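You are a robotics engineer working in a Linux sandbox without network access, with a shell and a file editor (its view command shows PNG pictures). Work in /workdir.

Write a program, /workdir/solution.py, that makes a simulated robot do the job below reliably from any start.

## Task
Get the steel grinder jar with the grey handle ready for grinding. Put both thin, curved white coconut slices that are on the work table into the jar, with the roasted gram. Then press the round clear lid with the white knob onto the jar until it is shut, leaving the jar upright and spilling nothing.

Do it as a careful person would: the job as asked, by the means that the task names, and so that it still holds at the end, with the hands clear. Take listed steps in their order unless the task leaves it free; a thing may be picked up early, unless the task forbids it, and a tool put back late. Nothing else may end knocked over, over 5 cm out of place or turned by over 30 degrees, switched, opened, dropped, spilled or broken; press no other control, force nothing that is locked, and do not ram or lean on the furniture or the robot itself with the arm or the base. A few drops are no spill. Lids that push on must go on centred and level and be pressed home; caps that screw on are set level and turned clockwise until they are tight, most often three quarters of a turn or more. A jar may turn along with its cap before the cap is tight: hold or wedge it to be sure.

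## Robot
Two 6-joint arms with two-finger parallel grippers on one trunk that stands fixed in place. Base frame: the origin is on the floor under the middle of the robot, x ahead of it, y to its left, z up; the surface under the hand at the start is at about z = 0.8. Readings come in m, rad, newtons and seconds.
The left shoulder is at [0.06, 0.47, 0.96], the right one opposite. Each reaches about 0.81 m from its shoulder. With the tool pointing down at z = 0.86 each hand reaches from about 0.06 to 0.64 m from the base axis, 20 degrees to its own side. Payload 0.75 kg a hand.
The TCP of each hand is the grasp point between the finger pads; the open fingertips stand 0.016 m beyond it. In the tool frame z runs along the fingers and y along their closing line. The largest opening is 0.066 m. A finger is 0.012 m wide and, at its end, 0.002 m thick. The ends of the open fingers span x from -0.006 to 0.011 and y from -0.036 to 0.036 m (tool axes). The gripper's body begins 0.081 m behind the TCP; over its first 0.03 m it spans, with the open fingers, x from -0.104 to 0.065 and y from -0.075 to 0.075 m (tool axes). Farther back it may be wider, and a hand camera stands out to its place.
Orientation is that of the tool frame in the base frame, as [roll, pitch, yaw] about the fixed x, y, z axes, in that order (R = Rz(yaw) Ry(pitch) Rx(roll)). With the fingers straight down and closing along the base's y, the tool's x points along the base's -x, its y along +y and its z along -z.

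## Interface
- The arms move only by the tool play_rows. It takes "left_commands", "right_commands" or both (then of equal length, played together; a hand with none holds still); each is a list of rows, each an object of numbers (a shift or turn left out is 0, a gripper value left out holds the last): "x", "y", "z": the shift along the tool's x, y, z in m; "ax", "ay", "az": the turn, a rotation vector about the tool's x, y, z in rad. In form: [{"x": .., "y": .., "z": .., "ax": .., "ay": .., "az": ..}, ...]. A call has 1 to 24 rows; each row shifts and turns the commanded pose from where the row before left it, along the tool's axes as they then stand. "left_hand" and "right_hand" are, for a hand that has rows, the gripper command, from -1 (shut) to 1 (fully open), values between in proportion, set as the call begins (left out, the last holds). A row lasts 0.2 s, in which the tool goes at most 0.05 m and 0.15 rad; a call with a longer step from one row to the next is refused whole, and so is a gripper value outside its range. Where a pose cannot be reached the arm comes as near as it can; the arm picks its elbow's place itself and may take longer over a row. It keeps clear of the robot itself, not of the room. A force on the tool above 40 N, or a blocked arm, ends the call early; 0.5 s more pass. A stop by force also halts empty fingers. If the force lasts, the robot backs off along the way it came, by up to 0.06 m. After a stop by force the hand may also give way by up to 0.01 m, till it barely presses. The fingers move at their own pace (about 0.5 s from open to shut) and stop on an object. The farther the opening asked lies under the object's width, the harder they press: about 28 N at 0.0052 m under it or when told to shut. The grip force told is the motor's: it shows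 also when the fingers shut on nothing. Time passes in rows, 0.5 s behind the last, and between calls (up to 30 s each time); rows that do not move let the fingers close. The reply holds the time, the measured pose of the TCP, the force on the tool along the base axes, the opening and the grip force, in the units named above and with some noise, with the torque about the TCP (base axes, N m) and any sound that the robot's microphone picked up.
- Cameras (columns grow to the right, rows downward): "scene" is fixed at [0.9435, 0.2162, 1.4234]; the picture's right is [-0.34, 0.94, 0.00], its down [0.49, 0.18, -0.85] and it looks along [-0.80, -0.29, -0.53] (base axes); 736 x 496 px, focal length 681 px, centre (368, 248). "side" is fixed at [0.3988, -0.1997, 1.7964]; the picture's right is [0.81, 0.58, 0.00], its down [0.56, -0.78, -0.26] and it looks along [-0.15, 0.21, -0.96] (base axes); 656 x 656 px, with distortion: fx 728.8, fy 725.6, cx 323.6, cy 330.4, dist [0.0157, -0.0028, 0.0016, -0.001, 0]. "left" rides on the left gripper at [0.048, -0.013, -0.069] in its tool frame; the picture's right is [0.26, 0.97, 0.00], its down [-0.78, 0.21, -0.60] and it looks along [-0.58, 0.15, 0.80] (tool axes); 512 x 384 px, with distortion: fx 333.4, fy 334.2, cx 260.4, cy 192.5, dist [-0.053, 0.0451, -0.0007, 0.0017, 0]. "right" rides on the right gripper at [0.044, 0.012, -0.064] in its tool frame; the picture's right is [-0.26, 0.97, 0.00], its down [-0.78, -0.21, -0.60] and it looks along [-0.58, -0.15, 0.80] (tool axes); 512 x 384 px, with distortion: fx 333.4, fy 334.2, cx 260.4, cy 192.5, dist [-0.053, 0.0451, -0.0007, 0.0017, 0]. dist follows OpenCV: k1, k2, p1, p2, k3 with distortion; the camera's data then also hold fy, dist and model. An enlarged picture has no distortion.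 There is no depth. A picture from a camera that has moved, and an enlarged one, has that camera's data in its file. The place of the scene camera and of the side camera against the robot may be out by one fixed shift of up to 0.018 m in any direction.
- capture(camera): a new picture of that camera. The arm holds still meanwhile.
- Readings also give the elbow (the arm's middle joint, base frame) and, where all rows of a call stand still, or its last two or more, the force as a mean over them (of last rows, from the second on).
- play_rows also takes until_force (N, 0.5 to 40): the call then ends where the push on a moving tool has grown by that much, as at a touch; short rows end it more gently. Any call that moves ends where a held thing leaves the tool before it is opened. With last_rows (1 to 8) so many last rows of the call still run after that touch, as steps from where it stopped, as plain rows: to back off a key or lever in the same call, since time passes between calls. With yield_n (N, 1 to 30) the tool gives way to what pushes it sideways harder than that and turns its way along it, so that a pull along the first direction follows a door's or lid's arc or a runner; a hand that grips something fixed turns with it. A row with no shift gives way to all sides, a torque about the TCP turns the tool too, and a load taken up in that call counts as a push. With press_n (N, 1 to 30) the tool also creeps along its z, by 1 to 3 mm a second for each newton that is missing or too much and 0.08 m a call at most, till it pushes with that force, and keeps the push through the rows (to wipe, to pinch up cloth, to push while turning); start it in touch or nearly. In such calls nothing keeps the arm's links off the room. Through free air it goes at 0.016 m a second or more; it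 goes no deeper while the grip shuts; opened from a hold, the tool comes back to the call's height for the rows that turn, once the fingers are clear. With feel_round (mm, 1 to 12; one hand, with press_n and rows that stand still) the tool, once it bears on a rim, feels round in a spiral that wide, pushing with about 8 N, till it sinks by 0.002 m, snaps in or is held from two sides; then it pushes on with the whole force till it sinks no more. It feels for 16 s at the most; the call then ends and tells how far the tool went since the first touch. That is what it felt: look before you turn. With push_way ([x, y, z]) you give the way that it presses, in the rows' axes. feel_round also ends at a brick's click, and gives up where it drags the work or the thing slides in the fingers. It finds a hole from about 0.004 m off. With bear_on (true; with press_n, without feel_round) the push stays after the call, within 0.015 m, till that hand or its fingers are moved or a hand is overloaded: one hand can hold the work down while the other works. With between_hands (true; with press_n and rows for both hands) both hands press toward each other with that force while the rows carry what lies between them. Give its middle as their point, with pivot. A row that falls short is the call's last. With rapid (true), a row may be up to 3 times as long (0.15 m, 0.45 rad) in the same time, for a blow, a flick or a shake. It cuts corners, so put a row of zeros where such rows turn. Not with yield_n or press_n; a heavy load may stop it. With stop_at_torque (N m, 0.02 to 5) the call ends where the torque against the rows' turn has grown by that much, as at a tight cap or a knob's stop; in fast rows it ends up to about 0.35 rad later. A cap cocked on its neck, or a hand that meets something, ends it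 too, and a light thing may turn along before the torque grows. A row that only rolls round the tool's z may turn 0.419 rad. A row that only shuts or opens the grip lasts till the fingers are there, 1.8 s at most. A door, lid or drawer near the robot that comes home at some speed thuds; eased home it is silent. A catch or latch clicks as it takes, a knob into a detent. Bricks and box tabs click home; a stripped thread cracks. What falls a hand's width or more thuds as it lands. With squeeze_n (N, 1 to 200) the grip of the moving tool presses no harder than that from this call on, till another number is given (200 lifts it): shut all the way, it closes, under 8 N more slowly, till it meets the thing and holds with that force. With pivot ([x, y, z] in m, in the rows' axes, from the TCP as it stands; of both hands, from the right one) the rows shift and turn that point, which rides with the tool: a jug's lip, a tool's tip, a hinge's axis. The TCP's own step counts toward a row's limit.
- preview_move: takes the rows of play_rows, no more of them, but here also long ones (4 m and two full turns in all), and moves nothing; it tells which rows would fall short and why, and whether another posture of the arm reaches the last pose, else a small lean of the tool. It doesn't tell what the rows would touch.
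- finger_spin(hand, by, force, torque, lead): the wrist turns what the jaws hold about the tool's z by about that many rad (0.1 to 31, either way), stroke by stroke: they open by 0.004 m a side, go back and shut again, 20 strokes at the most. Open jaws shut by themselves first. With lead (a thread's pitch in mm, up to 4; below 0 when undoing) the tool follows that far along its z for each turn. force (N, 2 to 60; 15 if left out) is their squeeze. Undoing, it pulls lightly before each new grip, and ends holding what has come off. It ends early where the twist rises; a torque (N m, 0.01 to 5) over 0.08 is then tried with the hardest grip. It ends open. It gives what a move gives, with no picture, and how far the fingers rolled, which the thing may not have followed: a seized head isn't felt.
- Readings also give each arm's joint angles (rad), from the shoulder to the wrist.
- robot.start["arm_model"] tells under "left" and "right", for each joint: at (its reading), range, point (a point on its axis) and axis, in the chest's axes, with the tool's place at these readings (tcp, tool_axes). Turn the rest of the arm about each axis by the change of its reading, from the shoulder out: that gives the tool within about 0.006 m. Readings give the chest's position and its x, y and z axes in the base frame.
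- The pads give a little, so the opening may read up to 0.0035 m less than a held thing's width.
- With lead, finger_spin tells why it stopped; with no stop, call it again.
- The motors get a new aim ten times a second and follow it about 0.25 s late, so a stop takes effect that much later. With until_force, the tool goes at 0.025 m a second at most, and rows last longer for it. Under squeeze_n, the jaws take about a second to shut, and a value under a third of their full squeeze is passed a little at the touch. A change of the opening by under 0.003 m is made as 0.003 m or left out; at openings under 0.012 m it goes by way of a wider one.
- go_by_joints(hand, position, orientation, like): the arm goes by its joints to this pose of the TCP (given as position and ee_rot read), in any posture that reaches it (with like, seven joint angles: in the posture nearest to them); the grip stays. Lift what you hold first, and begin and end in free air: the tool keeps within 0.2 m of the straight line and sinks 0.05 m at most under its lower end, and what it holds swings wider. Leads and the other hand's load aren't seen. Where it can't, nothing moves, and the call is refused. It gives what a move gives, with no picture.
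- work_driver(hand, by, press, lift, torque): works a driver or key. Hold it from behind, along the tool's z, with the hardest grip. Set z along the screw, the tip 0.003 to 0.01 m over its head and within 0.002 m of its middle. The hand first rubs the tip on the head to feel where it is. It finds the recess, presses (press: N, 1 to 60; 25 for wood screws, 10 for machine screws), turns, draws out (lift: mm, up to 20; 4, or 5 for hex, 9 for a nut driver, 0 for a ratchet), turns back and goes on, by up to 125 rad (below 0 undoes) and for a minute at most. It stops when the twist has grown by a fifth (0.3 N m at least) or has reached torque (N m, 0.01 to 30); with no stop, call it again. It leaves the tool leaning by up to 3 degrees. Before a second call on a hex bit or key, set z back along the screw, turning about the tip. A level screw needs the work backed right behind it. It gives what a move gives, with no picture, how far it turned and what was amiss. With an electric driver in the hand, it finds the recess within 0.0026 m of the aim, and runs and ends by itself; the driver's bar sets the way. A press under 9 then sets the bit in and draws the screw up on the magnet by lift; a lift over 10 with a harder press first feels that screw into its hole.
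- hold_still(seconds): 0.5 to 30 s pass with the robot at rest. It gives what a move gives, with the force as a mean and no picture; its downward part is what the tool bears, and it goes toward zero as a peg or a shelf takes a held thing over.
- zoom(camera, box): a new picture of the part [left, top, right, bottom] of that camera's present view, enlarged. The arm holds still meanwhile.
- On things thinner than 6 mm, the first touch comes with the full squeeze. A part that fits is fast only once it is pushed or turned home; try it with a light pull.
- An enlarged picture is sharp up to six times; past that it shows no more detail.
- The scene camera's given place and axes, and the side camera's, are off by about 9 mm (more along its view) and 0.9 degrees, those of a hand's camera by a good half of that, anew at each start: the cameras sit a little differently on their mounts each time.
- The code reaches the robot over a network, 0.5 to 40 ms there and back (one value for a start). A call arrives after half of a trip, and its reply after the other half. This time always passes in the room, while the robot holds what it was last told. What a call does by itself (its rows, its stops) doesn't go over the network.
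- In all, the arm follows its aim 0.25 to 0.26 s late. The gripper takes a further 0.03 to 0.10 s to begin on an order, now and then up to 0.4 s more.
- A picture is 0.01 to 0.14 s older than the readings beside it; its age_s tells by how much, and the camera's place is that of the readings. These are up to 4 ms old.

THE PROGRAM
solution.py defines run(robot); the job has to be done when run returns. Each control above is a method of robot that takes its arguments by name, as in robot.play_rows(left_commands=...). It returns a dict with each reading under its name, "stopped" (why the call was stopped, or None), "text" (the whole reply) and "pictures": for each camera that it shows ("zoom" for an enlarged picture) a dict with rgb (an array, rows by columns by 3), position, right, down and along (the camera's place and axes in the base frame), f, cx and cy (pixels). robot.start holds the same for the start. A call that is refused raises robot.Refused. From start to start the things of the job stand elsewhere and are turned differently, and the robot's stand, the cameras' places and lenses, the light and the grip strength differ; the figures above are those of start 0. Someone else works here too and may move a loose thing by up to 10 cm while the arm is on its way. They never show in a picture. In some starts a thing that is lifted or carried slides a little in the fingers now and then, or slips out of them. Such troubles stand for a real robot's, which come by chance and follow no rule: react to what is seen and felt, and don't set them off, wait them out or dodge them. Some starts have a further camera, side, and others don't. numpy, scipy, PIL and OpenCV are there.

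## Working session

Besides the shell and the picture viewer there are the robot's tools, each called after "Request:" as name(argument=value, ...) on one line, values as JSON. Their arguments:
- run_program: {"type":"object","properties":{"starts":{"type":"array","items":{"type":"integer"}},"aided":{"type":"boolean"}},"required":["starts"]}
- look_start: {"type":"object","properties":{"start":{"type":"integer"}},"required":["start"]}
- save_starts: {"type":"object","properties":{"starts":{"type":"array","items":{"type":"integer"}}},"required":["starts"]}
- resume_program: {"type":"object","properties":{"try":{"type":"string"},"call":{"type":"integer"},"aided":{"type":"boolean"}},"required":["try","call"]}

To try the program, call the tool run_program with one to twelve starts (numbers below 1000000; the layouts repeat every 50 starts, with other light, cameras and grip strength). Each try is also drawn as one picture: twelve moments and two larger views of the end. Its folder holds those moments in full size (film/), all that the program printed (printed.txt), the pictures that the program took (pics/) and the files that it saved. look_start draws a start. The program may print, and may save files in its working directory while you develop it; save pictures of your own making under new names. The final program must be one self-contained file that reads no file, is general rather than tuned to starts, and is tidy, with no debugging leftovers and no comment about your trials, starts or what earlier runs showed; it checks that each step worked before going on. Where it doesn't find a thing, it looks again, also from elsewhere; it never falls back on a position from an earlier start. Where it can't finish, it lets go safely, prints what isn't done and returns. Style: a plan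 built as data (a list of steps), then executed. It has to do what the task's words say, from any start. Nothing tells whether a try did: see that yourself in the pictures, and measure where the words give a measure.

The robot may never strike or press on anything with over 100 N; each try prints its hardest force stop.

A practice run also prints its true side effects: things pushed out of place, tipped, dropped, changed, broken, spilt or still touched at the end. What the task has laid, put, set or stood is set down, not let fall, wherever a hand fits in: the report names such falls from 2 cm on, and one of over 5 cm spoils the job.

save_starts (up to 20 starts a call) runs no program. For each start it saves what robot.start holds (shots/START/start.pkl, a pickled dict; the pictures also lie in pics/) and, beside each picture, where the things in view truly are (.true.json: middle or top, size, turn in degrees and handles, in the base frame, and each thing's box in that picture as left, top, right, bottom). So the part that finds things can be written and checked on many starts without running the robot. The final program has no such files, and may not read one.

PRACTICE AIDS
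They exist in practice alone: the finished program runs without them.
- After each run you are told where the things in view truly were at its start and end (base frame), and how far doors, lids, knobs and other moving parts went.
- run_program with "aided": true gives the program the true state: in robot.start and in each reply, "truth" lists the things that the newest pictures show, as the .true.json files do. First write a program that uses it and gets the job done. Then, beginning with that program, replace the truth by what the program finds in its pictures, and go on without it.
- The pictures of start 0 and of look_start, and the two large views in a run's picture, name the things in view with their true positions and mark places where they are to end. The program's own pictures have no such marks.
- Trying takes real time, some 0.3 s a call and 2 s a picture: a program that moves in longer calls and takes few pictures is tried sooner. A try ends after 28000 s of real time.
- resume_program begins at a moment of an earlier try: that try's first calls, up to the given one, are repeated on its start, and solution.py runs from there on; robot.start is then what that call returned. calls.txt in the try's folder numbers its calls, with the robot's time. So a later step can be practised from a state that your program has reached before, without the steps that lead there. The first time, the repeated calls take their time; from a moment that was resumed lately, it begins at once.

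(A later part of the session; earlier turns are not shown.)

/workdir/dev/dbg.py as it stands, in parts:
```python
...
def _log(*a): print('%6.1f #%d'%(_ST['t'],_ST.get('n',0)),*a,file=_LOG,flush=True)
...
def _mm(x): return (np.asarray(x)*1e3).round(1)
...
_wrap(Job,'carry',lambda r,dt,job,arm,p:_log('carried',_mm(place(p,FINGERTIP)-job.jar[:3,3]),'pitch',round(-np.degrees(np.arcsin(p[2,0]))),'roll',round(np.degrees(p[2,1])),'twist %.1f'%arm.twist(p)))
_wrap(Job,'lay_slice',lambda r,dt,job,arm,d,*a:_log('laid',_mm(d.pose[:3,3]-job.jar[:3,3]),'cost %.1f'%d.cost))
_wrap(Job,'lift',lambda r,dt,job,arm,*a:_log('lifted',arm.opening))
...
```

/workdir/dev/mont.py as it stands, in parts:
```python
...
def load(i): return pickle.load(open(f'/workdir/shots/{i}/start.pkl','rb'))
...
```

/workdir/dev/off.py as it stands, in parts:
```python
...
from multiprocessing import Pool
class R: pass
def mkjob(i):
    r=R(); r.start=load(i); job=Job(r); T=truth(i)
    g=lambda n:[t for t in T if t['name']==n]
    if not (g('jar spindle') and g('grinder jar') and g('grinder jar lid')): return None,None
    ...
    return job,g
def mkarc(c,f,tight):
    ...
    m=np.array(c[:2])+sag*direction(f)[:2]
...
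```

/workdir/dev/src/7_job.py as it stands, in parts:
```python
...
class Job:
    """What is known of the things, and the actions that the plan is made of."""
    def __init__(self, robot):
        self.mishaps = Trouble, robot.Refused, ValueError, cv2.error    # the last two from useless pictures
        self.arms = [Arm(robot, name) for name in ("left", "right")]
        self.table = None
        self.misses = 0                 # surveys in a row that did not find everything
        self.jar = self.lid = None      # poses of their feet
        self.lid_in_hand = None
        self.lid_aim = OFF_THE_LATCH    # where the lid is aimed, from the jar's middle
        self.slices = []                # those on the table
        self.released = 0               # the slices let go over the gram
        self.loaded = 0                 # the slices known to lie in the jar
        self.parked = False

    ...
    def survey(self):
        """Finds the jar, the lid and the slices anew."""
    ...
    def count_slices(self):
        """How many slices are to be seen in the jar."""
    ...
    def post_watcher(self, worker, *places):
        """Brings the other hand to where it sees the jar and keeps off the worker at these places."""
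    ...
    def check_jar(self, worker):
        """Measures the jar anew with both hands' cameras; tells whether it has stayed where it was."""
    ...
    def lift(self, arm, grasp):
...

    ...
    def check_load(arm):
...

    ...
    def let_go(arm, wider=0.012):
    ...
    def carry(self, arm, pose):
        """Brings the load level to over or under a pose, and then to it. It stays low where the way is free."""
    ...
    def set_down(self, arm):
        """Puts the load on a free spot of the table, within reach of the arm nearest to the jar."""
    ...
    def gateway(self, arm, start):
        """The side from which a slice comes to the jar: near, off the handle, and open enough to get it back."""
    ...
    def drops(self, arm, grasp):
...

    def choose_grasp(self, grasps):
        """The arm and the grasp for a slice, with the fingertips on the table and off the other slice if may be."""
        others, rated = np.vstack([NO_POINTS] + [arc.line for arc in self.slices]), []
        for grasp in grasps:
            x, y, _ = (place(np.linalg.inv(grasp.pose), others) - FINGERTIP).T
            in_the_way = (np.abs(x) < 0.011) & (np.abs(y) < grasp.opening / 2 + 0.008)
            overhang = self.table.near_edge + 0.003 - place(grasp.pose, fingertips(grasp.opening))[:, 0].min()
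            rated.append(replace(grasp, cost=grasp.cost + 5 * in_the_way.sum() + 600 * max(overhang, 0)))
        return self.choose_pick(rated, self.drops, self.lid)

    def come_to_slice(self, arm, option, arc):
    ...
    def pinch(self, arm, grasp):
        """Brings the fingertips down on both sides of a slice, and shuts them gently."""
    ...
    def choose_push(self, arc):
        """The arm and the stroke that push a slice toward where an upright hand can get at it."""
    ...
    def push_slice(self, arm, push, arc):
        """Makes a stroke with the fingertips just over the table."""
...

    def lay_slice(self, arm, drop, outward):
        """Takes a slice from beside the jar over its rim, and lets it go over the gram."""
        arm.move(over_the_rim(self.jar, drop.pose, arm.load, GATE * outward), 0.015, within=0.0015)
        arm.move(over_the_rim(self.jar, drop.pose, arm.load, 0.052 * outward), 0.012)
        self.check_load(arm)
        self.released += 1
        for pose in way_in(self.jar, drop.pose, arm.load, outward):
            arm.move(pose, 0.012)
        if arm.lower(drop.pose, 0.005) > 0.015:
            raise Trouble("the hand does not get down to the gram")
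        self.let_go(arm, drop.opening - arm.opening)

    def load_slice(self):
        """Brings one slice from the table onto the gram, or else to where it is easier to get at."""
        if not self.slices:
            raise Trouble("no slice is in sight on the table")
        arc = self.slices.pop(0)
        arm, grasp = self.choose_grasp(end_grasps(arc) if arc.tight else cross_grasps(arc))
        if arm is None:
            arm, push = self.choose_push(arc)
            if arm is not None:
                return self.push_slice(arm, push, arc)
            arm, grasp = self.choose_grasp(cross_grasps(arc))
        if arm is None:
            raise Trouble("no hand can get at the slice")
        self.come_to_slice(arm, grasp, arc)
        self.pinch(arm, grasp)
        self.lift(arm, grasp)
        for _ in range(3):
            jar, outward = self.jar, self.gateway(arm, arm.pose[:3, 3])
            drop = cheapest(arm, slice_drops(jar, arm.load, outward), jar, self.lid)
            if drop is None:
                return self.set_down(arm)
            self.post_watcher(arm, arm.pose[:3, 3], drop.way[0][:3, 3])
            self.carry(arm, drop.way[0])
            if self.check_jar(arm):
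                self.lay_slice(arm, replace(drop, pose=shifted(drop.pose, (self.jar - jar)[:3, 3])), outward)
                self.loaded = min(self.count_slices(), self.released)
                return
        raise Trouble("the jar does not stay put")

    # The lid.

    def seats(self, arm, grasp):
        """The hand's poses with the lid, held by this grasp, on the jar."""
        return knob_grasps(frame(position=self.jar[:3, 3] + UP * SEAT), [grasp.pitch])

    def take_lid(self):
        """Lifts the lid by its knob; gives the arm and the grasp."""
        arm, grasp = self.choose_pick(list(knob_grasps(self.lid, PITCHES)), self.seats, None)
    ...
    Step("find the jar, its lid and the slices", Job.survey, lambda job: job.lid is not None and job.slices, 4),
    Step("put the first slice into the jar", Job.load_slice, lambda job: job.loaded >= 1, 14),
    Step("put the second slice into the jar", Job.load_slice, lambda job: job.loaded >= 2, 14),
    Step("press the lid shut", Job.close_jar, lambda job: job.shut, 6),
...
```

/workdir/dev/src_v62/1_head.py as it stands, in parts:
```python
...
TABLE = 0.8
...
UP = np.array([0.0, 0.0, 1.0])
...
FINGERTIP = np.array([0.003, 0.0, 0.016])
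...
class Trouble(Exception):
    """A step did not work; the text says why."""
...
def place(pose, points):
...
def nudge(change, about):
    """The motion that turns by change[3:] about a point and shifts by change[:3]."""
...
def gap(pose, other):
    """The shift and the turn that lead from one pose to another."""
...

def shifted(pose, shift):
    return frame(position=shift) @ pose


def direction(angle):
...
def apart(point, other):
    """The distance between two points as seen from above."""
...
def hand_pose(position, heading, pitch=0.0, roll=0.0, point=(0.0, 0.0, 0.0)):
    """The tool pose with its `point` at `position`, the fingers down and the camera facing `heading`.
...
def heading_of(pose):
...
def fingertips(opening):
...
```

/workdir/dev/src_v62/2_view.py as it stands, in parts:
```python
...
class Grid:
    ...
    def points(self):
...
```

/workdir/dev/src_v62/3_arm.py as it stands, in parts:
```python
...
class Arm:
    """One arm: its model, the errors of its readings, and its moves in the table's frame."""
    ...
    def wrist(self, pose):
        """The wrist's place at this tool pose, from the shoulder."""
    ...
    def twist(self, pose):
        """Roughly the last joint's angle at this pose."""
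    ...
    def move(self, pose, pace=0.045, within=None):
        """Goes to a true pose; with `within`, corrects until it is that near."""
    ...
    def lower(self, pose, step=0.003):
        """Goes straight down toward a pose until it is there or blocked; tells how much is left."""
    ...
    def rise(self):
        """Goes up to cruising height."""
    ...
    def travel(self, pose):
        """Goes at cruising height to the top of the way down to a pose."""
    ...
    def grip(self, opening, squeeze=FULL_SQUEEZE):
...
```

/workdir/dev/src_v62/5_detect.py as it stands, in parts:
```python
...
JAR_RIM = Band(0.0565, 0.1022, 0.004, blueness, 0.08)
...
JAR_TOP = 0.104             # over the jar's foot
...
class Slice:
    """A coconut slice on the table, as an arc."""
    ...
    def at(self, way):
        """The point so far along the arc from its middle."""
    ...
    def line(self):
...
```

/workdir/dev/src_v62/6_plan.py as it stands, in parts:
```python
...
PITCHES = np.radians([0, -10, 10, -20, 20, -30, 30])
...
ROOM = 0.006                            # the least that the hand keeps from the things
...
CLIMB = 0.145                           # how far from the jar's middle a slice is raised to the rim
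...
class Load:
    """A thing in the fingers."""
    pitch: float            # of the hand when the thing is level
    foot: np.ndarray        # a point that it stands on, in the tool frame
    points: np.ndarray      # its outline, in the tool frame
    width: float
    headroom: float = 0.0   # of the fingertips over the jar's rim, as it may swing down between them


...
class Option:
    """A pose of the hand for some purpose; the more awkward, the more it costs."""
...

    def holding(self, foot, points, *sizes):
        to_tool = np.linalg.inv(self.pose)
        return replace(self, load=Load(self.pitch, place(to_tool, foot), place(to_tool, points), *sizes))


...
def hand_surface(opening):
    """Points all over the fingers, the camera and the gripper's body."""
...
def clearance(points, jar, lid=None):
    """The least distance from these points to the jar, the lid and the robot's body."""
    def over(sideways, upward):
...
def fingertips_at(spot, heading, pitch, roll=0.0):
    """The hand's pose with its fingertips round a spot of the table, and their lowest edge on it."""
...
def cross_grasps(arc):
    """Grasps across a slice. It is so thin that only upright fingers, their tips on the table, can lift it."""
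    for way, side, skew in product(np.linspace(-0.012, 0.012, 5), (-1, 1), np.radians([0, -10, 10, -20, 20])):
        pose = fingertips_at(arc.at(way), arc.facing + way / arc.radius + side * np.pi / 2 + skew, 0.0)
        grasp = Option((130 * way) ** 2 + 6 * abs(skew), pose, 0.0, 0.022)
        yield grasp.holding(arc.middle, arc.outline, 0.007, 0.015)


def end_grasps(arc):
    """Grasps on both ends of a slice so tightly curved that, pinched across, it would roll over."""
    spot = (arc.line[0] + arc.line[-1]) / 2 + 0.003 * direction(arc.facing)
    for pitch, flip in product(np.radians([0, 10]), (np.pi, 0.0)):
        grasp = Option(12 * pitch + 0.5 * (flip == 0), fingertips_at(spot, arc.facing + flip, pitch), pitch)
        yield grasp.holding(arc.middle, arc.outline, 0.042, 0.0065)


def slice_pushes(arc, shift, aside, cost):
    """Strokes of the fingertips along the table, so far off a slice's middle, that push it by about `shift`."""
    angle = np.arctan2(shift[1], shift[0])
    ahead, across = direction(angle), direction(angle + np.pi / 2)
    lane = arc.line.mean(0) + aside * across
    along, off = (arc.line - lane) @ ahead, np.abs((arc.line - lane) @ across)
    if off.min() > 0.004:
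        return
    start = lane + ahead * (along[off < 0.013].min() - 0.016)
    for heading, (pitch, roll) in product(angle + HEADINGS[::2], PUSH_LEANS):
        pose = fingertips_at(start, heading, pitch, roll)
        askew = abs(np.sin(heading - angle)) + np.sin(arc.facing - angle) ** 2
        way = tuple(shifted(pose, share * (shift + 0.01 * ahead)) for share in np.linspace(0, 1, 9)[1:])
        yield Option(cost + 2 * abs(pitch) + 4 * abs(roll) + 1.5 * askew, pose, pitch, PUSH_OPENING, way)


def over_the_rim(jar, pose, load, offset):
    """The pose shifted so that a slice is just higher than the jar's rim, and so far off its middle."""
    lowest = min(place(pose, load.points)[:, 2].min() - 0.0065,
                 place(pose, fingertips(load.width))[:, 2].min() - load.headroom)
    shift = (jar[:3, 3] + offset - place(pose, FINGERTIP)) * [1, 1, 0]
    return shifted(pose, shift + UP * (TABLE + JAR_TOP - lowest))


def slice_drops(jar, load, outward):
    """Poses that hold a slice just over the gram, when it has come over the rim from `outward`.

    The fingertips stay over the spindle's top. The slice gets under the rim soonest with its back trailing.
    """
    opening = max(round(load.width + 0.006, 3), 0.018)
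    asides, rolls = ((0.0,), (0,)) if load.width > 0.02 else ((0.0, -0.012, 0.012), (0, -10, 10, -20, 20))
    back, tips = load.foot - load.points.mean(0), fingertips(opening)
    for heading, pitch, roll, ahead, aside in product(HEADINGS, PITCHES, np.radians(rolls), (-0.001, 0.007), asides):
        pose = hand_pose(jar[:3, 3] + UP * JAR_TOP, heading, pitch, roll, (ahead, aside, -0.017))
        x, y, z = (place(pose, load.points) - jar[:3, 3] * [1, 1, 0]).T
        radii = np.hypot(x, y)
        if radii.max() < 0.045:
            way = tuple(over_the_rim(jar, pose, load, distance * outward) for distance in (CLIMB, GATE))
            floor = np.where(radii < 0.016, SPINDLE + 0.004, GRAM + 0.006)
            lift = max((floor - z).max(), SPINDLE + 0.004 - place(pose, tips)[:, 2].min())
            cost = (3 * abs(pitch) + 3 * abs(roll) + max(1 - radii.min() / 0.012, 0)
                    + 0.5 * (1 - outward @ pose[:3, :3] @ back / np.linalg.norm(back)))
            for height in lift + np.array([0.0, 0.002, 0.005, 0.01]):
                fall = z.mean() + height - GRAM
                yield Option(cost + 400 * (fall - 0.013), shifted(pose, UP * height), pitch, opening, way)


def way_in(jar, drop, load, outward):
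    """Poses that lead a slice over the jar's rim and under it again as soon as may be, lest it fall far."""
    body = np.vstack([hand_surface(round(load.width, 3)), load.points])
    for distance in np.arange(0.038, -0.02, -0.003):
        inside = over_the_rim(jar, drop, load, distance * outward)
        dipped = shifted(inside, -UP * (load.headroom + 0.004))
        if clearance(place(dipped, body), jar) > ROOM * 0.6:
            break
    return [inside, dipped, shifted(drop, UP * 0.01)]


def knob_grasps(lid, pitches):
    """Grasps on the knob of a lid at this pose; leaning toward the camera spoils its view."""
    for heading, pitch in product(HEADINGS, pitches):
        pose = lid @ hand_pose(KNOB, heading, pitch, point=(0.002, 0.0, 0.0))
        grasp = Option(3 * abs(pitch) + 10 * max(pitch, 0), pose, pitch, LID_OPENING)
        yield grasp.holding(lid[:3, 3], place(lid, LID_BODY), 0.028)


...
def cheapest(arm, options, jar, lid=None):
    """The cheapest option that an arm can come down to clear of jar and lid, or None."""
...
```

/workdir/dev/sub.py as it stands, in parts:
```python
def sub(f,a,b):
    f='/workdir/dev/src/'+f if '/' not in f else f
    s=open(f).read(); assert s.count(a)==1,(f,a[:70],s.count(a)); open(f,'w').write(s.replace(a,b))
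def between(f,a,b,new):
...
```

```bash
cd /workdir && cat > /tmp/ed.py <<'E'
import sys; sys.path.insert(0,'/workdir/dev')
from sub import *
sub('1_head.py','''def shifted(pose, shift):''','''def between(pose, other, share):
    return nudge(gap(pose, other) * share, pose[:3, 3]) @ pose


def shifted(pose, shift):''')
sub('6_plan.py','''    headroom: float = 0.0   # of the fingertips over the jar's rim, as it may swing down between them
''','''    sag: float = 0.0        # how far it may swing down under the fingertips
''')
sub('6_plan.py','arc.outline, 0.007, 0.015)','arc.outline, 0.007, 0.008)')
between('6_plan.py','def end_grasps','def slice_pushes','''def end_grasps(arc, pitch=0.0):
    """Grasps on both ends of a slice so tightly curved that, pinched across, it would roll over."""
    spot = (arc.line[0] + arc.line[-1]) / 2 + 0.003 * direction(arc.facing)
    for flip in (np.pi, 0.0):
        grasp = Option(12 * pitch + 0.5 * (flip == 0), fingertips_at(spot, arc.facing + flip, pitch), pitch)
        yield grasp.holding(arc.middle, arc.outline, 0.042)


''')
between('6_plan.py','def over_the_rim','def slice_drops','''def over_the_rim(jar, pose, load, offset, room=0.0065):
    """The pose shifted so that a slice has so much room over the jar's rim, and is so far off its middle."""
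    lowest = min(place(pose, load.points)[:, 2].min(), place(pose, fingertips(load.width))[:, 2].min() - load.sag)
    shift = (jar[:3, 3] + offset - place(pose, FINGERTIP)) * [1, 1, 0]
    return shifted(pose, shift + UP * (TABLE + JAR_TOP + room - lowest))


''')
between('6_plan.py','def way_in','def knob_grasps','''def rim_crossings(jar, drop, load, outward):
    """Ways for a slice from beside the jar, over its rim, under it again as soon as may be, and on to a drop.

    A slice that slips high over the open jar falls far, so the cost grows with the length and
    the height of that stretch.
    """
    body = hand_surface(round(load.width, 3))
    body = np.vstack([body[body[:, 2] > -0.005], load.points])
    rolls = (0,) if load.width > 0.02 else (0, -10, 10, -20, 20)
    for swing, pitch, roll in product(np.radians(np.arange(-75, 76, 15)), PITCHES, np.radians(rolls)):
        hand = hand_pose(np.zeros(3), heading_of(drop) + swing, pitch, roll)
        for distance in np.arange(0.04, -0.02, -0.002):
            dipped = over_the_rim(jar, hand, load, distance * outward, -0.005)
            if clearance(place(dipped, body), jar) > ROOM:
                break
        middle = place(dipped, load.points.mean(0)) - jar[:3, 3]
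        risk = (JAR_RIM.radius - middle @ outward) * (middle[2] - JAR_TOP + 0.008)
        way = [between(dipped, shifted(drop, UP * 0.01), share) for share in np.linspace(0, 1, 4)]
        yield Option(2e4 * risk + 0.3 * abs(swing), over_the_rim(jar, hand, load, CLIMB * outward, 0.012), pitch,
                     round(load.width, 3), tuple(way))


''')
between('7_job.py','    def lay_slice','    def load_slice','''    def cross_rim(self, arm, crossing, outward):
        """Takes a slice from beside the jar to just inside its rim, in short steps down a gentle slope."""
        inside = (place(crossing.way[0], FINGERTIP) - self.jar[:3, 3]) @ outward + 0.003
        for distance in np.arange(inside, CLIMB - 0.005, 0.011)[::-1]:
            room = min(0.0015 + 0.11 * (distance - inside), 0.012)
            arm.move(over_the_rim(self.jar, crossing.pose, arm.load, distance * outward, room), 0.012)
            self.check_load(arm)

    def lay_slice(self, arm, drop, way):
        """Takes a slice by these poses down to a drop, and lets it go over the gram."""
        for pose in way:
            arm.move(pose, 0.012)
        if arm.lower(drop.pose, 0.005) > 0.015:
            raise Trouble("the hand does not get down to the gram")
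        self.let_go(arm, drop.opening - arm.opening)

''')
E
python3 /tmp/ed.py
cat > dev/off5.py <<'E'
exec(open('dev/off.py').read().split("def chain")[0])
def work(i):
    job,g=mkjob(i)
    if job is None: return '%d missing'%i
    out=[]
    for t in g('coconut slice'):
        arc=mkarc(t['centre'],np.radians(t['yaw'])+np.pi/2,t['size'][0]<0.047)
        arm,gr=job.choose_grasp(end_grasps(arc) if arc.tight else cross_grasps(arc))
        k='T' if arc.tight else 'G'
        if arm is None: out.append(k+' nograsp'); continue
        ld=gr.load; o=job.gateway(arm,gr.pose[:3,3]); d=cheapest(arm,job.drops(arm,gr),job.jar,job.lid)
        if d is None: out.append(k+' nodrop'); continue
        t0=time.time(); c=cheapest(arm,rim_crossings(job.jar,d.pose,ld,o),job.jar,job.lid)
        if c is None: out.append(k+' NOCROSS'); continue
        m=place(c.way[0],ld.points.mean(0))-job.jar[:3,3]; b=ld.foot-ld.points.mean(0)
        w=arm.wrist(c.way[0]); w[2]=0
        out.append('%s%s drop p%3d cross p%3d r%3d sw%3d trail%4d len%3.0f h%4.1f c%4.1f rad%4d %.1fs'%(k,arm.name[0],round(np.degrees(d.pitch)),round(np.degrees(c.pitch)),round(np.degrees(np.arcsin(c.pose[2,1]))),
          round(np.degrees(np.angle(np.exp(1j*(heading_of(c.pose)-heading_of(d.pose)))))),np.degrees(np.arccos(np.clip(o@c.pose[:3,:3]@b/np.linalg.norm(b),-1,1))),1e3*(.0565-m@o-.003),1e3*(m[2]-JAR_TOP+.005),c.cost,np.degrees(np.arccos(-o@w/np.linalg.norm(w))),time.time()-t0))
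    return '%2d %.2f '%(i,min(apart(a.shoulder,job.jar[:3,3]) for a in job.arms))+' | '.join(sorted(out)[::-1])
if __name__=='__main__':
    cv2.setNumThreads(1)
    with Pool(2) as p:
        for l in p.imap(work,[int(a) for a in sys.argv[1:]] or range(30)): print(l,flush=True)
E
time python3 dev/off5.py
```

```text
multiprocessing.pool.RemoteTraceback: 
"""
Traceback (most recent call last):
  File "/workdir/dev/off5.py", line 3, in work
    job,g=mkjob(i)
          ~~~~~^^^
  File "<string>", line 7, in mkjob
  File "src", line 1120, in __init__
AttributeError: 'R' object has no attribute 'Refused'
"""

The above exception was the direct cause of the following exception:

Traceback (most recent call last):
  File "/workdir/dev/off5.py", line 23, in <module>
    for l in p.imap(work,[int(a) for a in sys.argv[1:]] or range(30)): print(l,flush=True)
             ~~~~~~^^^^^^^^^^^^^^^^^^^^^^^^^^^^^^^^^^^^^^^^^^^^^^^^^^
AttributeError: 'R' object has no attribute 'Refused'

real	0m0.638s
user	0m0.638s
sys	0m0.098s
```

```bash
cd /workdir && sed -i 's/^class R: pass/class R: Refused=KeyError/' dev/off.py && time python3 dev/off5.py
```

```text
 0 0.51 Tr drop p  0 cross p  0 r  0 sw 60 trail   0 len 19 h-0.0 c 3.4 rad  44 0.1s | Gr drop p  0 cross p 20 r  0 sw 30 trail 134 len 11 h 9.7 c 3.9 rad  53 0.3s
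 1 0.49 Tr drop p 30 cross p 20 r  0 sw 15 trail 159 len 28 h 3.3 c 4.8 rad  15 0.1s | G nograsp
 2 0.56 T nograsp | Gr drop p  0 cross p 20 r  0 sw 30 trail 134 len 11 h 9.7 c 3.8 rad  59 0.3s
 3 0.50 Tr drop p 10 cross p 10 r  0 sw 60 trail  10 len 17 h 1.6 c 3.2 rad  63 0.1s | Gr drop p 10 cross p 10 r  0 sw-30 trail  15 len 17 h 8.9 c 5.3 rad  58 0.3s
 4 0.50 Tr drop p  0 cross p  0 r  0 sw-30 trail   0 len 19 h-0.0 c 1.6 rad  56 0.1s | G nograsp
 5 0.48 Tr drop p 30 cross p 20 r  0 sw 30 trail 160 len 28 h 3.3 c 5.7 rad  32 0.1s | Gr drop p 30 cross p  0 r 20 sw-60 trail  24 len 17 h11.2 c 6.3 rad  31 0.3s
 6 0.52 Tr drop p 20 cross p 10 r  0 sw  0 trail 119 len 36 h 1.7 c 5.0 rad  45 0.1s | Gr drop p  0 cross p 20 r 10 sw 15 trail 148 len 10 h10.0 c 3.9 rad  41 0.3s
7 missing
 8 0.53 Tr drop p  0 cross p  0 r  0 sw 75 trail   0 len 19 h-0.0 c 2.2 rad  62 0.1s | Gr drop p  0 cross p  0 r  0 sw 15 trail   0 len 17 h 8.0 c 4.7 rad  63 0.3s
 9 0.49 Tr drop p 30 cross p 30 r  0 sw 30 trail  29 len 17 h 4.6 c 4.6 rad  36 0.1s | G NOCROSS
10 0.49 T nograsp | Gr drop p  0 cross p-10 r-10 sw-45 trail  90 len 13 h10.5 c 5.9 rad  53 0.3s
11 0.48 T nograsp | Gr drop p  0 cross p 10 r  0 sw-30 trail  45 len 16 h 8.9 c 4.8 rad  53 0.3s
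12 0.55 Tr drop p 30 cross p 20 r  0 sw  0 trail 160 len 28 h 3.3 c 5.5 rad   5 0.1s | Gr drop p 30 cross p  0 r 20 sw-60 trail  19 len 17 h11.2 c 7.1 rad  24 0.3s
13 0.51 Tr drop p 10 cross p 10 r  0 sw 60 trail  17 len 23 h 1.6 c 3.1 rad  62 0.1s | Gr drop p  0 cross p 20 r 10 sw 15 trail 148 len 10 h10.0 c 4.0 rad  38 0.3s
14 0.58 Tr drop p 10 cross p 10 r  0 sw 30 trail   9 len 17 h 1.6 c 3.1 rad  10 0.1s | Gr drop p  0 cross p-20 r 20 sw 15 trail 146 len 10 h10.0 c 3.5 rad  20 0.3s
15 missing
16 0.47 Tr drop p 10 cross p 10 r  0 sw  0 trail  75 len 32 h 1.7 c 3.9 rad  83 0.1s | G nograsp
17 0.48 Tr drop p 10 cross p 10 r  0 sw 60 trail  10 len 17 h 1.6 c 2.6 rad  60 0.1s | G nograsp
18 0.50 Tr drop p 10 cross p 10 r  0 sw 45 trail  10 len 17 h 1.6 c 3.3 rad  30 0.1s | Gr drop p  0 cross p 20 r 10 sw 30 trail 148 len 10 h10.0 c 3.7 rad  21 0.3s
19 0.48 T NOCROSS | Gr drop p 30 cross p-20 r-20 sw 75 trail 155 len 14 h10.4 c 6.3 rad   5 0.3s
20 0.55 Tr drop p 20 cross p 10 r  0 sw 30 trail   9 len 17 h 1.6 c 3.0 rad  37 0.1s | G nograsp
21 0.50 T nodrop | G NOCROSS
22 0.50 T nograsp | Gr drop p  0 cross p  0 r 10 sw 15 trail  10 len 17 h 9.6 c 5.6 rad  32 0.3s
23 0.44 Tl drop p  0 cross p  0 r  0 sw-45 trail   0 len 19 h-0.0 c 1.6 rad 123 0.1s | Gl drop p  0 cross p-10 r 10 sw-60 trail  52 len 11 h10.0 c 4.5 rad 118 0.3s
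24 0.49 T nograsp | Gr drop p  0 cross p 20 r  0 sw 75 trail 105 len 13 h 9.7 c 4.4 rad  85 0.3s
25 0.50 T nograsp | G nograsp
26 0.45 Tr drop p 20 cross p 20 r  0 sw 30 trail 159 len 28 h 3.3 c 5.6 rad  28 0.1s | G NOCROSS
27 0.61 Tr drop p 20 cross p 10 r  0 sw-15 trail  10 len 17 h 1.6 c 2.7 rad  21 0.1s | Gr drop p  0 cross p 20 r-20 sw 15 trail 144 len 10 h10.4 c 5.1 rad  11 0.4s
28 0.47 T nograsp | Gr drop p 10 cross p 10 r  0 sw-30 trail  15 len 17 h 8.9 c 5.2 rad  53 0.3s
29 0.45 Tr drop p 30 cross p 30 r  0 sw 30 trail  29 len 17 h 4.6 c 3.7 rad  48 0.1s | G NOCROSS
real	0m33.372s
user	1m5.420s
sys	0m0.103s
```

```bash
cd /workdir && cat > /tmp/t.py <<'E'
exec(open('dev/off.py').read().split("def chain")[0])
for i in (9,19,21,26,29):
    job,g=mkjob(i)
    for t in g('coconut slice'):
        arc=mkarc(t['centre'],np.radians(t['yaw'])+np.pi/2,t['size'][0]<0.047)
        arm,gr=job.choose_grasp(end_grasps(arc) if arc.tight else cross_grasps(arc))
        if arm is None: continue
        ld=gr.load; o=job.gateway(arm,gr.pose[:3,3]); d=cheapest(arm,job.drops(arm,gr),job.jar,job.lid)
        if d is None: continue
        C=list(rim_crossings(job.jar,d.pose,ld,o))
        if cheapest(arm,C,job.jar,job.lid): continue
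        print(i,arc.tight,arm.name,'jar',job.jar[:2,3].round(2),'o',o.round(2),'drop p',np.degrees(d.pitch),'roll',np.degrees(np.arcsin(d.pose[2,1])),'stretch',np.linalg.norm(arm.wrist(d.pose)+UP*.02).round(3))
        st=lambda c:[np.linalg.norm(arm.wrist(p)+UP*.02) for p in (c.pose,*c.way)]
        for c in sorted(C,key=lambda c:max(st(c)))[:3]:
            print('   ',np.degrees(c.pitch),np.round(st(c),3),[round(clearance(place(p,hand_surface(c.opening)),job.jar,job.lid),4) for p in (c.pose,*c.way)],round(arm.twist(c.pose),1))
E
python3 /tmp/t.py
```

```text
9 False right jar [0.38 0.09] o [-0. -1.  0.] drop p 20.0 roll 20.0 stretch 0.58
    -10.0 [0.485 0.574 0.576 0.578 0.583] [np.float64(0.0821), np.float64(0.0187), np.float64(0.0221), np.float64(0.0198), np.float64(0.0195)] -1.6
    29.999999999999996 [0.457 0.545 0.557 0.569 0.583] [np.float64(0.085), np.float64(0.0218), np.float64(0.0253), np.float64(0.0227), np.float64(0.0195)] 0.7
    29.999999999999996 [0.434 0.526 0.547 0.567 0.583] [np.float64(0.0845), np.float64(0.0189), np.float64(0.0227), np.float64(0.0236), np.float64(0.0195)] 0.7
19 True right jar [0.36 0.1 ] o [-0.26 -0.97  0.  ] drop p 29.999999999999996 roll 0.0 stretch 0.581
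    29.999999999999996 [0.468 0.583 0.581 0.581 0.584] [np.float64(0.0654), np.float64(0.006), np.float64(0.0123), np.float64(0.0144), np.float64(0.0142)] -0.9
    20.0 [0.473 0.576 0.577 0.58  0.584] [np.float64(0.0777), np.float64(0.0061), np.float64(0.0103), np.float64(0.0144), np.float64(0.0142)] 0.0
    29.999999999999996 [0.441 0.542 0.552 0.566 0.584] [np.float64(0.084), np.float64(0.0067), np.float64(0.0093), np.float64(0.013), np.float64(0.0142)] 0.4
21 False right jar [0.41 0.11] o [-0.26 -0.97  0.  ] drop p 29.999999999999996 roll -20.0 stretch 0.582
    29.999999999999996 [0.448 0.544 0.553 0.566 0.584] [np.float64(0.0841), np.float64(0.0095), np.float64(0.0151), np.float64(0.0212), np.float64(0.0184)] -0.7
    29.999999999999996 [0.48  0.584 0.578 0.577 0.584] [np.float64(0.0831), np.float64(0.0186), np.float64(0.0245), np.float64(0.0218), np.float64(0.0184)] -0.5
    20.0 [0.475 0.572 0.575 0.579 0.584] [np.float64(0.0832), np.float64(0.0128), np.float64(0.0178), np.float64(0.0243), np.float64(0.0184)] -0.7
26 False right jar [0.31 0.1 ] o [ 0.26 -0.97  0.  ] drop p 10.0 roll 20.0 stretch 0.581
    -10.0 [0.474 0.56  0.564 0.572 0.584] [np.float64(0.083), np.float64(0.0232), np.float64(0.024), np.float64(0.0249), np.float64(0.0192)] -2.3
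    -29.999999999999996 [0.485 0.55  0.57  0.581 0.584] [np.float64(0.0856), np.float64(0.0217), np.float64(0.0206), np.float64(0.0216), np.float64(0.0192)] -2.1
    -29.999999999999996 [0.459 0.527 0.551 0.57  0.584] [np.float64(0.0857), np.float64(0.0202), np.float64(0.0193), np.float64(0.0207), np.float64(0.0192)] -2.1
29 False right jar [0.31 0.1 ] o [ 0.26 -0.97  0.  ] drop p 10.0 roll 20.0 stretch 0.581
    20.0 [0.493 0.566 0.564 0.57  0.584] [np.float64(0.0845), np.float64(0.0287), np.float64(0.0268), np.float64(0.0257), np.float64(0.0192)] 0.2
    29.999999999999996 [0.432 0.526 0.551 0.571 0.584] [np.float64(0.0829), np.float64(0.0287), np.float64(0.0314), np.float64(0.0285), np.float64(0.0192)] 0.3
    0.0 [0.499 0.578 0.573 0.574 0.584] [np.float64(0.0826), np.float64(0.0156), np.float64(0.0211), np.float64(0.0245), np.float64(0.0192)] -2.4
```

```bash
cd /workdir && cat > /tmp/ed.py <<'E'
import sys; sys.path.insert(0,'/workdir/dev')
from sub import *
sub('6_plan.py','arc.outline, 0.007, 0.008)','arc.outline, 0.007, 0.007)')
sub('6_plan.py','12 * pitch + 0.5 * (flip == 0)','2.0 * (flip == 0)')
sub('6_plan.py','''    lowest = min(place(pose, load.points)[:, 2].min(), place(pose, fingertips(load.width))[:, 2].min() - load.sag)
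''','''    lowest = place(pose, np.vstack([load.points, fingertips(load.width)]))[:, 2].min() - load.sag
''')
between('6_plan.py','        hand = hand_pose(np.zeros(3), heading_of(drop)','def knob_grasps','''        hand = hand_pose(np.zeros(3), heading_of(drop) + swing, pitch, roll)
        climb = over_the_rim(jar, hand, load, CLIMB * outward, 0.012)
        middle = place(climb, load.points.mean(0)) - jar[:3, 3] - UP * JAR_TOP
        for length in np.arange(0.01, 0.07, 0.002):
            dipped = shifted(climb, (JAR_RIM.radius - length - middle @ outward) * outward - UP * (middle[2] + 0.003))
            if clearance(place(dipped, body), jar) > ROOM:
                break
        way = tuple(between(dipped, shifted(drop, UP * 0.01), share) for share in (0, 1 / 3, 2 / 3))
        yield Option(2e4 * length * (middle[2] - 0.009) + 0.3 * abs(swing), climb, pitch, round(load.width, 3), way)


''')
sub('/workdir/dev/off5.py','1e3*(m[2]-JAR_TOP+.005)','1e3*(place(c.pose,ld.points.mean(0))[2]-.904-.012)')
E
python3 /tmp/ed.py; time python3 dev/off5.py
```

```text
 0 0.51 Tr drop p  0 cross p 10 r  0 sw 60 trail  10 len 17 h 1.6 c 2.8 rad  47 0.1s | Gr drop p  0 cross p  0 r 10 sw 75 trail 169 len 23 h 8.5 c 6.5 rad  63 0.4s
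 1 0.49 Tr drop p 30 cross p 20 r  0 sw 15 trail 159 len 31 h 3.3 c 5.0 rad  15 0.1s | G nograsp
 2 0.56 T nograsp | Gr drop p  0 cross p  0 r 10 sw 75 trail 169 len 23 h 8.5 c 6.8 rad  69 0.4s
 3 0.50 Tr drop p 10 cross p 10 r  0 sw 60 trail  10 len 17 h 1.6 c 3.2 rad  63 0.1s | Gr drop p 10 cross p  0 r 10 sw-15 trail  10 len 21 h 8.6 c 6.3 rad  63 0.4s
 4 0.50 Tr drop p  0 cross p  0 r  0 sw-15 trail   0 len 17 h 0.0 c 1.7 rad  55 0.1s | G nograsp
 5 0.48 Tr drop p 30 cross p 30 r  0 sw 30 trail  29 len 21 h 4.6 c 4.2 rad  34 0.1s | Gr drop p 30 cross p 10 r 20 sw-45 trail  19 len 25 h11.2 c 8.3 rad  29 0.4s
 6 0.52 Tr drop p 20 cross p 20 r  0 sw-30 trail  89 len 35 h 3.3 c 5.1 rad  41 0.1s | Gr drop p  0 cross p  0 r 20 sw 45 trail 160 len 23 h10.0 c 7.1 rad  52 0.4s
7 missing
 8 0.53 Tr drop p  0 cross p  0 r  0 sw 75 trail   0 len 17 h 0.0 c 2.1 rad  62 0.1s | Gr drop p  0 cross p  0 r  0 sw 15 trail   0 len 19 h 7.0 c 4.6 rad  63 0.4s
 9 0.49 Tr drop p 30 cross p 30 r  0 sw 30 trail  29 len 21 h 4.6 c 4.4 rad  36 0.1s | Gr drop p 20 cross p  0 r 20 sw-45 trail 155 len 27 h10.0 c 9.4 rad  32 0.4s
10 0.49 T nograsp | Gr drop p  0 cross p  0 r  0 sw 45 trail   0 len 19 h 7.0 c 6.4 rad  58 0.4s
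11 0.48 T nograsp | Gr drop p  0 cross p  0 r  0 sw 15 trail   0 len 19 h 7.0 c 5.0 rad  56 0.4s
12 0.55 Tr drop p 30 cross p 20 r  0 sw  0 trail  19 len 19 h 3.2 c 4.2 rad   5 0.1s | Gr drop p 30 cross p 10 r 20 sw-60 trail  19 len 25 h11.2 c 8.9 rad  20 0.4s
13 0.51 Tr drop p 10 cross p 10 r  0 sw 60 trail  17 len 23 h 1.6 c 3.1 rad  62 0.1s | Gr drop p  0 cross p  0 r 10 sw 45 trail 169 len 23 h 8.5 c 6.3 rad  47 0.4s
14 0.58 Tr drop p 10 cross p 10 r  0 sw 30 trail   9 len 17 h 1.6 c 2.4 rad  10 0.1s | Gr drop p  0 cross p  0 r 10 sw  0 trail 165 len 25 h 9.2 c 6.9 rad  10 0.4s
15 missing
16 0.47 Tr drop p 10 cross p 10 r  0 sw  0 trail  90 len 33 h 1.6 c 4.0 rad  84 0.1s | G nograsp
17 0.48 Tr drop p 10 cross p 10 r  0 sw 60 trail  10 len 17 h 1.6 c 2.6 rad  59 0.1s | G nograsp
18 0.50 Tr drop p 10 cross p 10 r  0 sw 45 trail  10 len 17 h 1.6 c 2.7 rad  30 0.1s | Gr drop p  0 cross p  0 r 10 sw 60 trail 169 len 23 h 8.5 c 6.3 rad  30 0.3s
19 0.48 Tr drop p 30 cross p 20 r  0 sw 30 trail  20 len 19 h 3.2 c 4.2 rad  15 0.1s | Gr drop p 30 cross p  0 r 20 sw-75 trail  24 len 25 h10.2 c 8.9 rad  17 0.3s
20 0.55 Tr drop p 20 cross p 10 r  0 sw 30 trail   9 len 17 h 1.6 c 3.0 rad  37 0.1s | G nograsp
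21 0.50 T nodrop | Gr drop p 30 cross p 20 r 20 sw-75 trail  35 len 31 h15.1 c14.0 rad  17 0.3s
22 0.50 T nograsp | Gr drop p  0 cross p  0 r 10 sw 15 trail  10 len 21 h 8.6 c 6.0 rad  31 0.3s
23 0.44 Tl drop p  0 cross p  0 r  0 sw-45 trail   0 len 17 h 0.0 c 2.0 rad 122 0.1s | Gl drop p  0 cross p  0 r  0 sw  0 trail   8 len 21 h 7.0 c 5.1 rad 123 0.3s
24 0.49 T nograsp | Gr drop p  0 cross p  0 r  0 sw-15 trail  15 len 23 h 7.0 c 5.6 rad  93 0.3s
25 0.50 T nograsp | G nograsp
26 0.45 Tr drop p 20 cross p 20 r  0 sw 30 trail 159 len 31 h 3.3 c 5.3 rad  27 0.1s | Gr drop p 10 cross p  0 r 20 sw 15 trail 160 len 23 h10.0 c 8.1 rad  45 0.3s
27 0.61 Tr drop p 20 cross p 10 r  0 sw-15 trail  10 len 17 h 1.6 c 2.8 rad  21 0.1s | Gr drop p  0 cross p  0 r-20 sw-15 trail 160 len 23 h10.0 c 7.3 rad  23 0.3s
28 0.47 T nograsp | Gr drop p 10 cross p  0 r 10 sw-15 trail  10 len 21 h 8.6 c 6.0 rad  59 0.3s
29 0.45 Tr drop p 30 cross p 20 r  0 sw 15 trail  24 len 23 h 3.2 c 3.8 rad  43 0.1s | Gr drop p 10 cross p  0 r 20 sw-15 trail 150 len 25 h11.0 c 8.7 rad  42 0.3s
real	0m34.563s
user	1m7.953s
sys	0m0.140s
```

```bash
cd /workdir && cat > /tmp/ed.py <<'E'
import sys; sys.path.insert(0,'/workdir/dev')
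from sub import *
sub('6_plan.py','''def slice_pushes(''','''def makeshift_grasps(arc):
    """Grasps on a tightly curved slice for when no better one can be had; they often lose it."""
    yield from end_grasps(arc, np.radians(10))
    for grasp in cross_grasps(arc):
        yield replace(grasp, cost=grasp.cost + 6)


def slice_pushes(''')
sub('7_job.py','''        self.released = 0               # the''','''        self.tried = []                 # the grasps made on slices so far
        self.released = 0               # the''')
between('7_job.py','    def choose_grasp','        others, rated','''    def failures(self, grasp):
        """How often a grasp much like this one has left a slice lying there."""
        gaps = [gap(old.pose, grasp.pose) for old in self.tried if old.pitch == grasp.pitch]
        return sum(np.linalg.norm(each[:3]) < 0.012 and np.linalg.norm(each[3:]) < 0.4 for each in gaps)

    def choose_grasp(self, grasps):
        """The arm and the grasp for a slice: if may be, a new one, on the table and off the other slice."""
''')
sub('7_job.py','''            rated.append(replace(grasp, cost=grasp.cost + 5 * in_the_way.sum() + 600 * max(overhang, 0)))
''','''            cost = 3 * self.failures(grasp) + 5 * in_the_way.sum() + 600 * max(overhang, 0)
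            rated.append(replace(grasp, cost=grasp.cost + cost))
''')
between('7_job.py','    def cross_rim','    # The lid.','''    def lay_slice(self, arm, crossing, drop, outward):
        """Takes a slice over the jar's rim, in short steps down a gentle slope, and lets it go over the gram."""
        inside = (place(crossing.way[0], FINGERTIP) - self.jar[:3, 3]) @ outward + 0.003
        for distance in np.arange(inside + 0.011, CLIMB - 0.005, 0.011)[::-1]:
            room = min(0.0015 + 0.11 * (distance - inside), 0.012)
            arm.move(over_the_rim(self.jar, crossing.pose, arm.load, distance * outward, room), 0.012)
        self.check_load(arm)
        self.released += 1
        last = over_the_rim(self.jar, crossing.pose, arm.load, inside * outward, 0.0015)
        for pose in (last, *crossing.way, shifted(drop.pose, UP * 0.01)):
            arm.move(pose, 0.012)
        if arm.lower(drop.pose, 0.005) > 0.015:
            raise Trouble("the hand does not get down to the gram")
        self.let_go(arm, drop.opening - arm.opening)

    def bring_slice(self, arm):
        """Carries a slice into the jar, wherever that now is, or else to where the other hand can take it on."""
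        for _ in range(3):
            jar, outward = self.jar, self.gateway(arm, arm.pose[:3, 3])
            drop = cheapest(arm, slice_drops(jar, arm.load, outward), jar, self.lid)
            crossing = drop and cheapest(arm, rim_crossings(jar, drop.pose, arm.load, outward), jar, self.lid)
            if crossing is None:
                return self.set_down(arm)
            self.post_watcher(arm, arm.pose[:3, 3], crossing.pose[:3, 3])
            self.carry(arm, crossing.pose)
            if self.check_jar(arm):
                shift = (self.jar - jar)[:3, 3]
                self.lay_slice(arm, crossing.shifted(shift), drop.shifted(shift), outward)
                self.loaded = min(self.count_slices(), self.released)
                return
        raise Trouble("the jar does not stay put")

    def load_slice(self):
        """Brings one slice from the table onto the gram, or else to where it is easier to get at."""
        if not self.slices:
            raise Trouble("no slice is in sight on the table")
        arc = self.slices.pop(0)
        grasps = list(end_grasps(arc) if arc.tight else cross_grasps(arc))
        arm, grasp = self.choose_grasp(each for each in grasps if self.failures(each) < 2)
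        if arm is None:
            arm, push = self.choose_push(arc)
            if arm is not None:
                return self.push_slice(arm, push, arc)
            arm, grasp = self.choose_grasp([*grasps, *makeshift_grasps(arc)] if arc.tight else grasps)
        if arm is None:
            raise Trouble("no hand can get at the slice")
        self.come_to_slice(arm, grasp, arc)
        self.tried.append(grasp)
        self.pinch(arm, grasp)
        self.lift(arm, grasp)
        self.bring_slice(arm)

''')
sub('6_plan.py','''    def holding(self''','''    def shifted(self, shift):
        return replace(self, pose=shifted(self.pose, shift), way=tuple(shifted(pose, shift) for pose in self.way))

    def holding(self''')
sub('6_plan.py','Option(2.0 * (flip == 0),','Option(12 * pitch + 2.0 * (flip == 0),')
sub('7_job.py','job.loaded >= 1, 14','job.loaded >= 1, 18')
sub('7_job.py','job.loaded >= 2, 14','job.loaded >= 2, 18')
sub('/workdir/dev/dbg.py',"lambda r,dt,job,arm,d,*a:_log('laid',_mm(d.pose[:3,3]-job.jar[:3,3]),'cost %.1f'%d.cost))","lambda r,dt,job,arm,c,d,*a:_log('laid',_mm(d.pose[:3,3]-job.jar[:3,3]),'cost %.1f'%d.cost,'crossing %.1f'%c.cost))")
E
python3 /tmp/ed.py
cat > dev/e27.py <<'E'

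import random, json
_OUT=open('res.jsonl','w')
def _exp(robot):
    job=Job(robot); rnd=random.Random(int(robot.start['left_position'][0]*1e6)+5)
    job.survey(); job.slices=[]; t0=_ST['t']; rec=[]
    mv=Arm.move
    def move(arm,pose,*a,**k):
        s0=arm.slack.copy(); j0=arm.joints; mv(arm,pose,*a,**k)
        rec.append(dict(d=round(apart(place(pose,FINGERTIP),job.jar[:3,3])*1e3,1),z=round(place(pose,FINGERTIP)[2]*1e3,1),e=_mm(place(arm.pose,FINGERTIP)-place(pose,FINGERTIP)).tolist(),
            rot=_mm(gap(pose,arm.pose)[3:]).tolist(),s=s0.round(1).tolist(),dj=_mm(arm.joints-j0).tolist(),F=arm.force.tolist()))
    Arm.move=move
    Job.check_load=staticmethod(lambda arm:None)
    while _ST['t']<t0+620:
        arm=job.arms[rnd.random()<.7]; a=rnd.uniform(0,6.28)
        start=job.jar[:3,3]+.2*direction(a)
        if apart(start,arm.shoulder)>.52 or start[0]<.24: continue
        f=rnd.uniform(0,6.28); arc=Slice(start[:2],.0185,f,.047,.008,1)
        g=list(end_grasps(arc))[rnd.random()<.2]; ld=g.load
        o=job.gateway(arm,start); drop=cheapest(arm,slice_drops(job.jar,ld,o),job.jar,job.lid)
        c=drop and cheapest(arm,rim_crossings(job.jar,drop.pose,ld,o),job.jar,job.lid)
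        if not c: continue
        R=dict(arm=arm.name,n=_ST['n'],pitch=round(np.degrees(c.pitch)),dp=round(np.degrees(drop.pitch)))
        w=arm.wrist(c.way[0]); R['stretch']=np.linalg.norm(w); w[2]=0; R['rad']=np.degrees(np.arccos(-o@w/np.linalg.norm(w)))
        try:
            job.post_watcher(arm,c.pose[:3,3]); arm.rise(); arm.grip(.042); arm.travel(c.pose); arm.load=ld
            arm.move(shifted(c.pose,-UP*.04),.03); arm.move(c.pose,.02)
            jar=job.jar; R['stay']=bool(job.check_jar(arm)); R['jar']=_mm(job.jar[:2,3]).tolist(); sh=(job.jar-jar)[:3,3]; del rec[:]
            job.lay_slice(arm,c.shifted(sh),drop.shifted(sh),o)
        except Trouble as e: R['err']=str(e)[-60:]
        R['steps']=list(rec); arm.load=None
        print(json.dumps(R),file=_OUT,flush=True)
        arm.rise()
_run=_exp
_KEEP=False
_V=type('L',(list,),dict(append=lambda s,v:None,extend=lambda s,v:None))()
_fin=run
def run(robot):
    try: _fin(robot)
    except pickle.PicklingError: pass
E
dev/build.sh dbg e27
```

```text
(no output)
```

Request:
run_program(starts=[0,14,23,29], aided=true)

```text
start 0: the program ran to its end; ended at 733 s after 423 calls; force stops 0; side effects: none; picture: runs/078_start0/film.png
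truly, at the start (base frame, m): coconut slice middle [0.488, -0.195, 0.803], turned -31.0 degrees; grinder jar middle [0.295, 0.026, 0.856], turned 11.0 degrees; coconut slice middle [0.281, -0.123, 0.803], turned 107.0 degrees; lid latch middle [0.223, 0.012, 0.904], slid to 0.0 (shut 0.0, open 0.009); jar spindle middle [0.317, 0.03, 0.831], turned to -0.0 degrees (shut 0.0, open 360.0); grinder jar lid middle [0.39, 0.2, 0.823], turned -90.0 degrees
truly, at the end (base frame, m): coconut slice middle [0.488, -0.195, 0.803], turned -31.0 degrees; grinder jar middle [0.295, 0.026, 0.856], turned 11.0 degrees; coconut slice middle [0.281, -0.123, 0.803], turned 107.0 degrees; lid latch middle [0.223, 0.012, 0.904], slid to 0.0 (shut 0.0, open 0.009); jar spindle middle [0.317, 0.03, 0.831], turned to -0.0 degrees (shut 0.0, open 360.0); grinder jar lid middle [0.39, 0.2, 0.823], turned -90.0 degrees; tablespoon middle [0.621, -0.145, 0.809], turned -101.0 degrees
truly, parts that move: lid latch slides from 0 (shut) to 9 (open) mm: 0 at the start, 0 to 0 on the way, 0 at the end; jar spindle turns from 0 (shut) to 360 (open) degrees: -0 at the start, -0 to -0 on the way, -0 at the end

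start 14: the program ran to its end; ended at 766 s after 486 calls; force stops 0; side effects: none; picture: runs/078_start14/film.png
truly, at the start (base frame, m): coconut slice middle [0.465, -0.186, 0.803], turned 36.0 degrees; grinder jar middle [0.444, -0.036, 0.856], turned 128.0 degrees; coconut slice middle [0.287, -0.211, 0.803], turned -123.0 degrees; lid latch middle [0.489, -0.094, 0.904], slid to 0.0 (shut 0.0, open 0.009); jar spindle middle [0.43, -0.018, 0.831], turned to -0.0 degrees (shut 0.0, open 360.0); grinder jar lid middle [0.39, 0.2, 0.823], turned -90.0 degrees
truly, at the end (base frame, m): coconut slice middle [0.465, -0.186, 0.803], turned 36.0 degrees; grinder jar middle [0.444, -0.036, 0.856], turned 128.0 degrees; coconut slice middle [0.287, -0.211, 0.803], turned -123.0 degrees; lid latch middle [0.489, -0.094, 0.904], slid to 0.0 (shut 0.0, open 0.009); jar spindle middle [0.43, -0.018, 0.831], turned to -0.0 degrees (shut 0.0, open 360.0); grinder jar lid middle [0.39, 0.2, 0.823], turned -90.0 degrees; tablespoon middle [0.621, -0.145, 0.809], turned -101.0 degrees; dough ball middle [0.549, -0.486, 0.816]; small steel plate middle [0.575, -0.45, 0.809], turned -90.0 degrees; measuring cup middle [0.7, -0.32, 0.817], turned -98.0 degrees
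truly, parts that move: lid latch slides from 0 (shut) to 9 (open) mm: 0 at the start, 0 to 0 on the way, 0 at the end; jar spindle turns from 0 (shut) to 360 (open) degrees: -0 at the start, -0 to -0 on the way, -0 at the end

start 23: the program ran to its end; ended at 762 s after 450 calls; force stops 0; side effects: none; picture: runs/078_start23/film.png
truly, at the start (base frame, m): coconut slice middle [0.416, 0.072, 0.803], turned 41.0 degrees; grinder jar middle [0.269, 0.069, 0.856], turned 77.0 degrees; coconut slice middle [0.403, 0.008, 0.803], turned 176.0 degrees; lid latch middle [0.252, -0.002, 0.904], slid to 0.0 (shut 0.0, open 0.009); grinder jar lid middle [0.39, 0.25, 0.823], turned -90.0 degrees; jar spindle middle [0.274, 0.091, 0.831], turned to -0.0 degrees (shut 0.0, open 360.0); tablespoon middle [0.621, -0.095, 0.809], turned -101.0 degrees
truly, at the end (base frame, m): coconut slice middle [0.416, 0.072, 0.803], turned 41.0 degrees; grinder jar middle [0.269, 0.069, 0.856], turned 77.0 degrees; coconut slice middle [0.403, 0.008, 0.803], turned 176.0 degrees; lid latch middle [0.252, -0.002, 0.904], slid to 0.0 (shut 0.0, open 0.009); jar spindle middle [0.274, 0.091, 0.831], turned to -0.0 degrees (shut 0.0, open 360.0); grinder jar lid middle [0.39, 0.25, 0.823], turned -90.0 degrees; tablespoon middle [0.621, -0.095, 0.809], turned -101.0 degrees
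truly, parts that move: lid latch slides from 0 (shut) to 9 (open) mm: 0 at the start, 0 to 0 on the way, 0 at the end; jar spindle turns from 0 (shut) to 360 (open) degrees: -0 at the start, -0 to -0 on the way, -0 at the end

start 29: the program ran to its end; ended at 749 s after 440 calls; force stops 0; side effects: none; picture: runs/078_start29/film.png
truly, at the start (base frame, m): coconut slice middle [0.373, -0.006, 0.803], turned -101.0 degrees; grinder jar middle [0.333, 0.1, 0.856], turned 180.0 degrees; coconut slice middle [0.26, -0.078, 0.803], turned 44.0 degrees; lid latch middle [0.406, 0.1, 0.904], slid to 0.0 (shut 0.0, open 0.009); jar spindle middle [0.31, 0.1, 0.831], turned to -0.0 degrees (shut 0.0, open 360.0); grinder jar lid middle [0.39, 0.25, 0.823], turned -90.0 degrees; tablespoon middle [0.621, -0.095, 0.809], turned -101.0 degrees
truly, at the end (base frame, m): coconut slice middle [0.373, -0.006, 0.803], turned -101.0 degrees; grinder jar middle [0.333, 0.1, 0.856], turned 180.0 degrees; coconut slice middle [0.26, -0.078, 0.803], turned 44.0 degrees; lid latch middle [0.406, 0.1, 0.904], slid to 0.0 (shut 0.0, open 0.009); jar spindle middle [0.31, 0.1, 0.831], turned to -0.0 degrees (shut 0.0, open 360.0); grinder jar lid middle [0.39, 0.25, 0.823], turned -90.0 degrees; tablespoon middle [0.621, -0.095, 0.809], turned -101.0 degrees
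truly, parts that move: lid latch slides from 0 (shut) to 9 (open) mm: 0 at the start, 0 to 0 on the way, 0 at the end; jar spindle turns from 0 (shut) to 360 (open) degrees: -0 at the start, -0 to -0 on the way, -0 at the end
```

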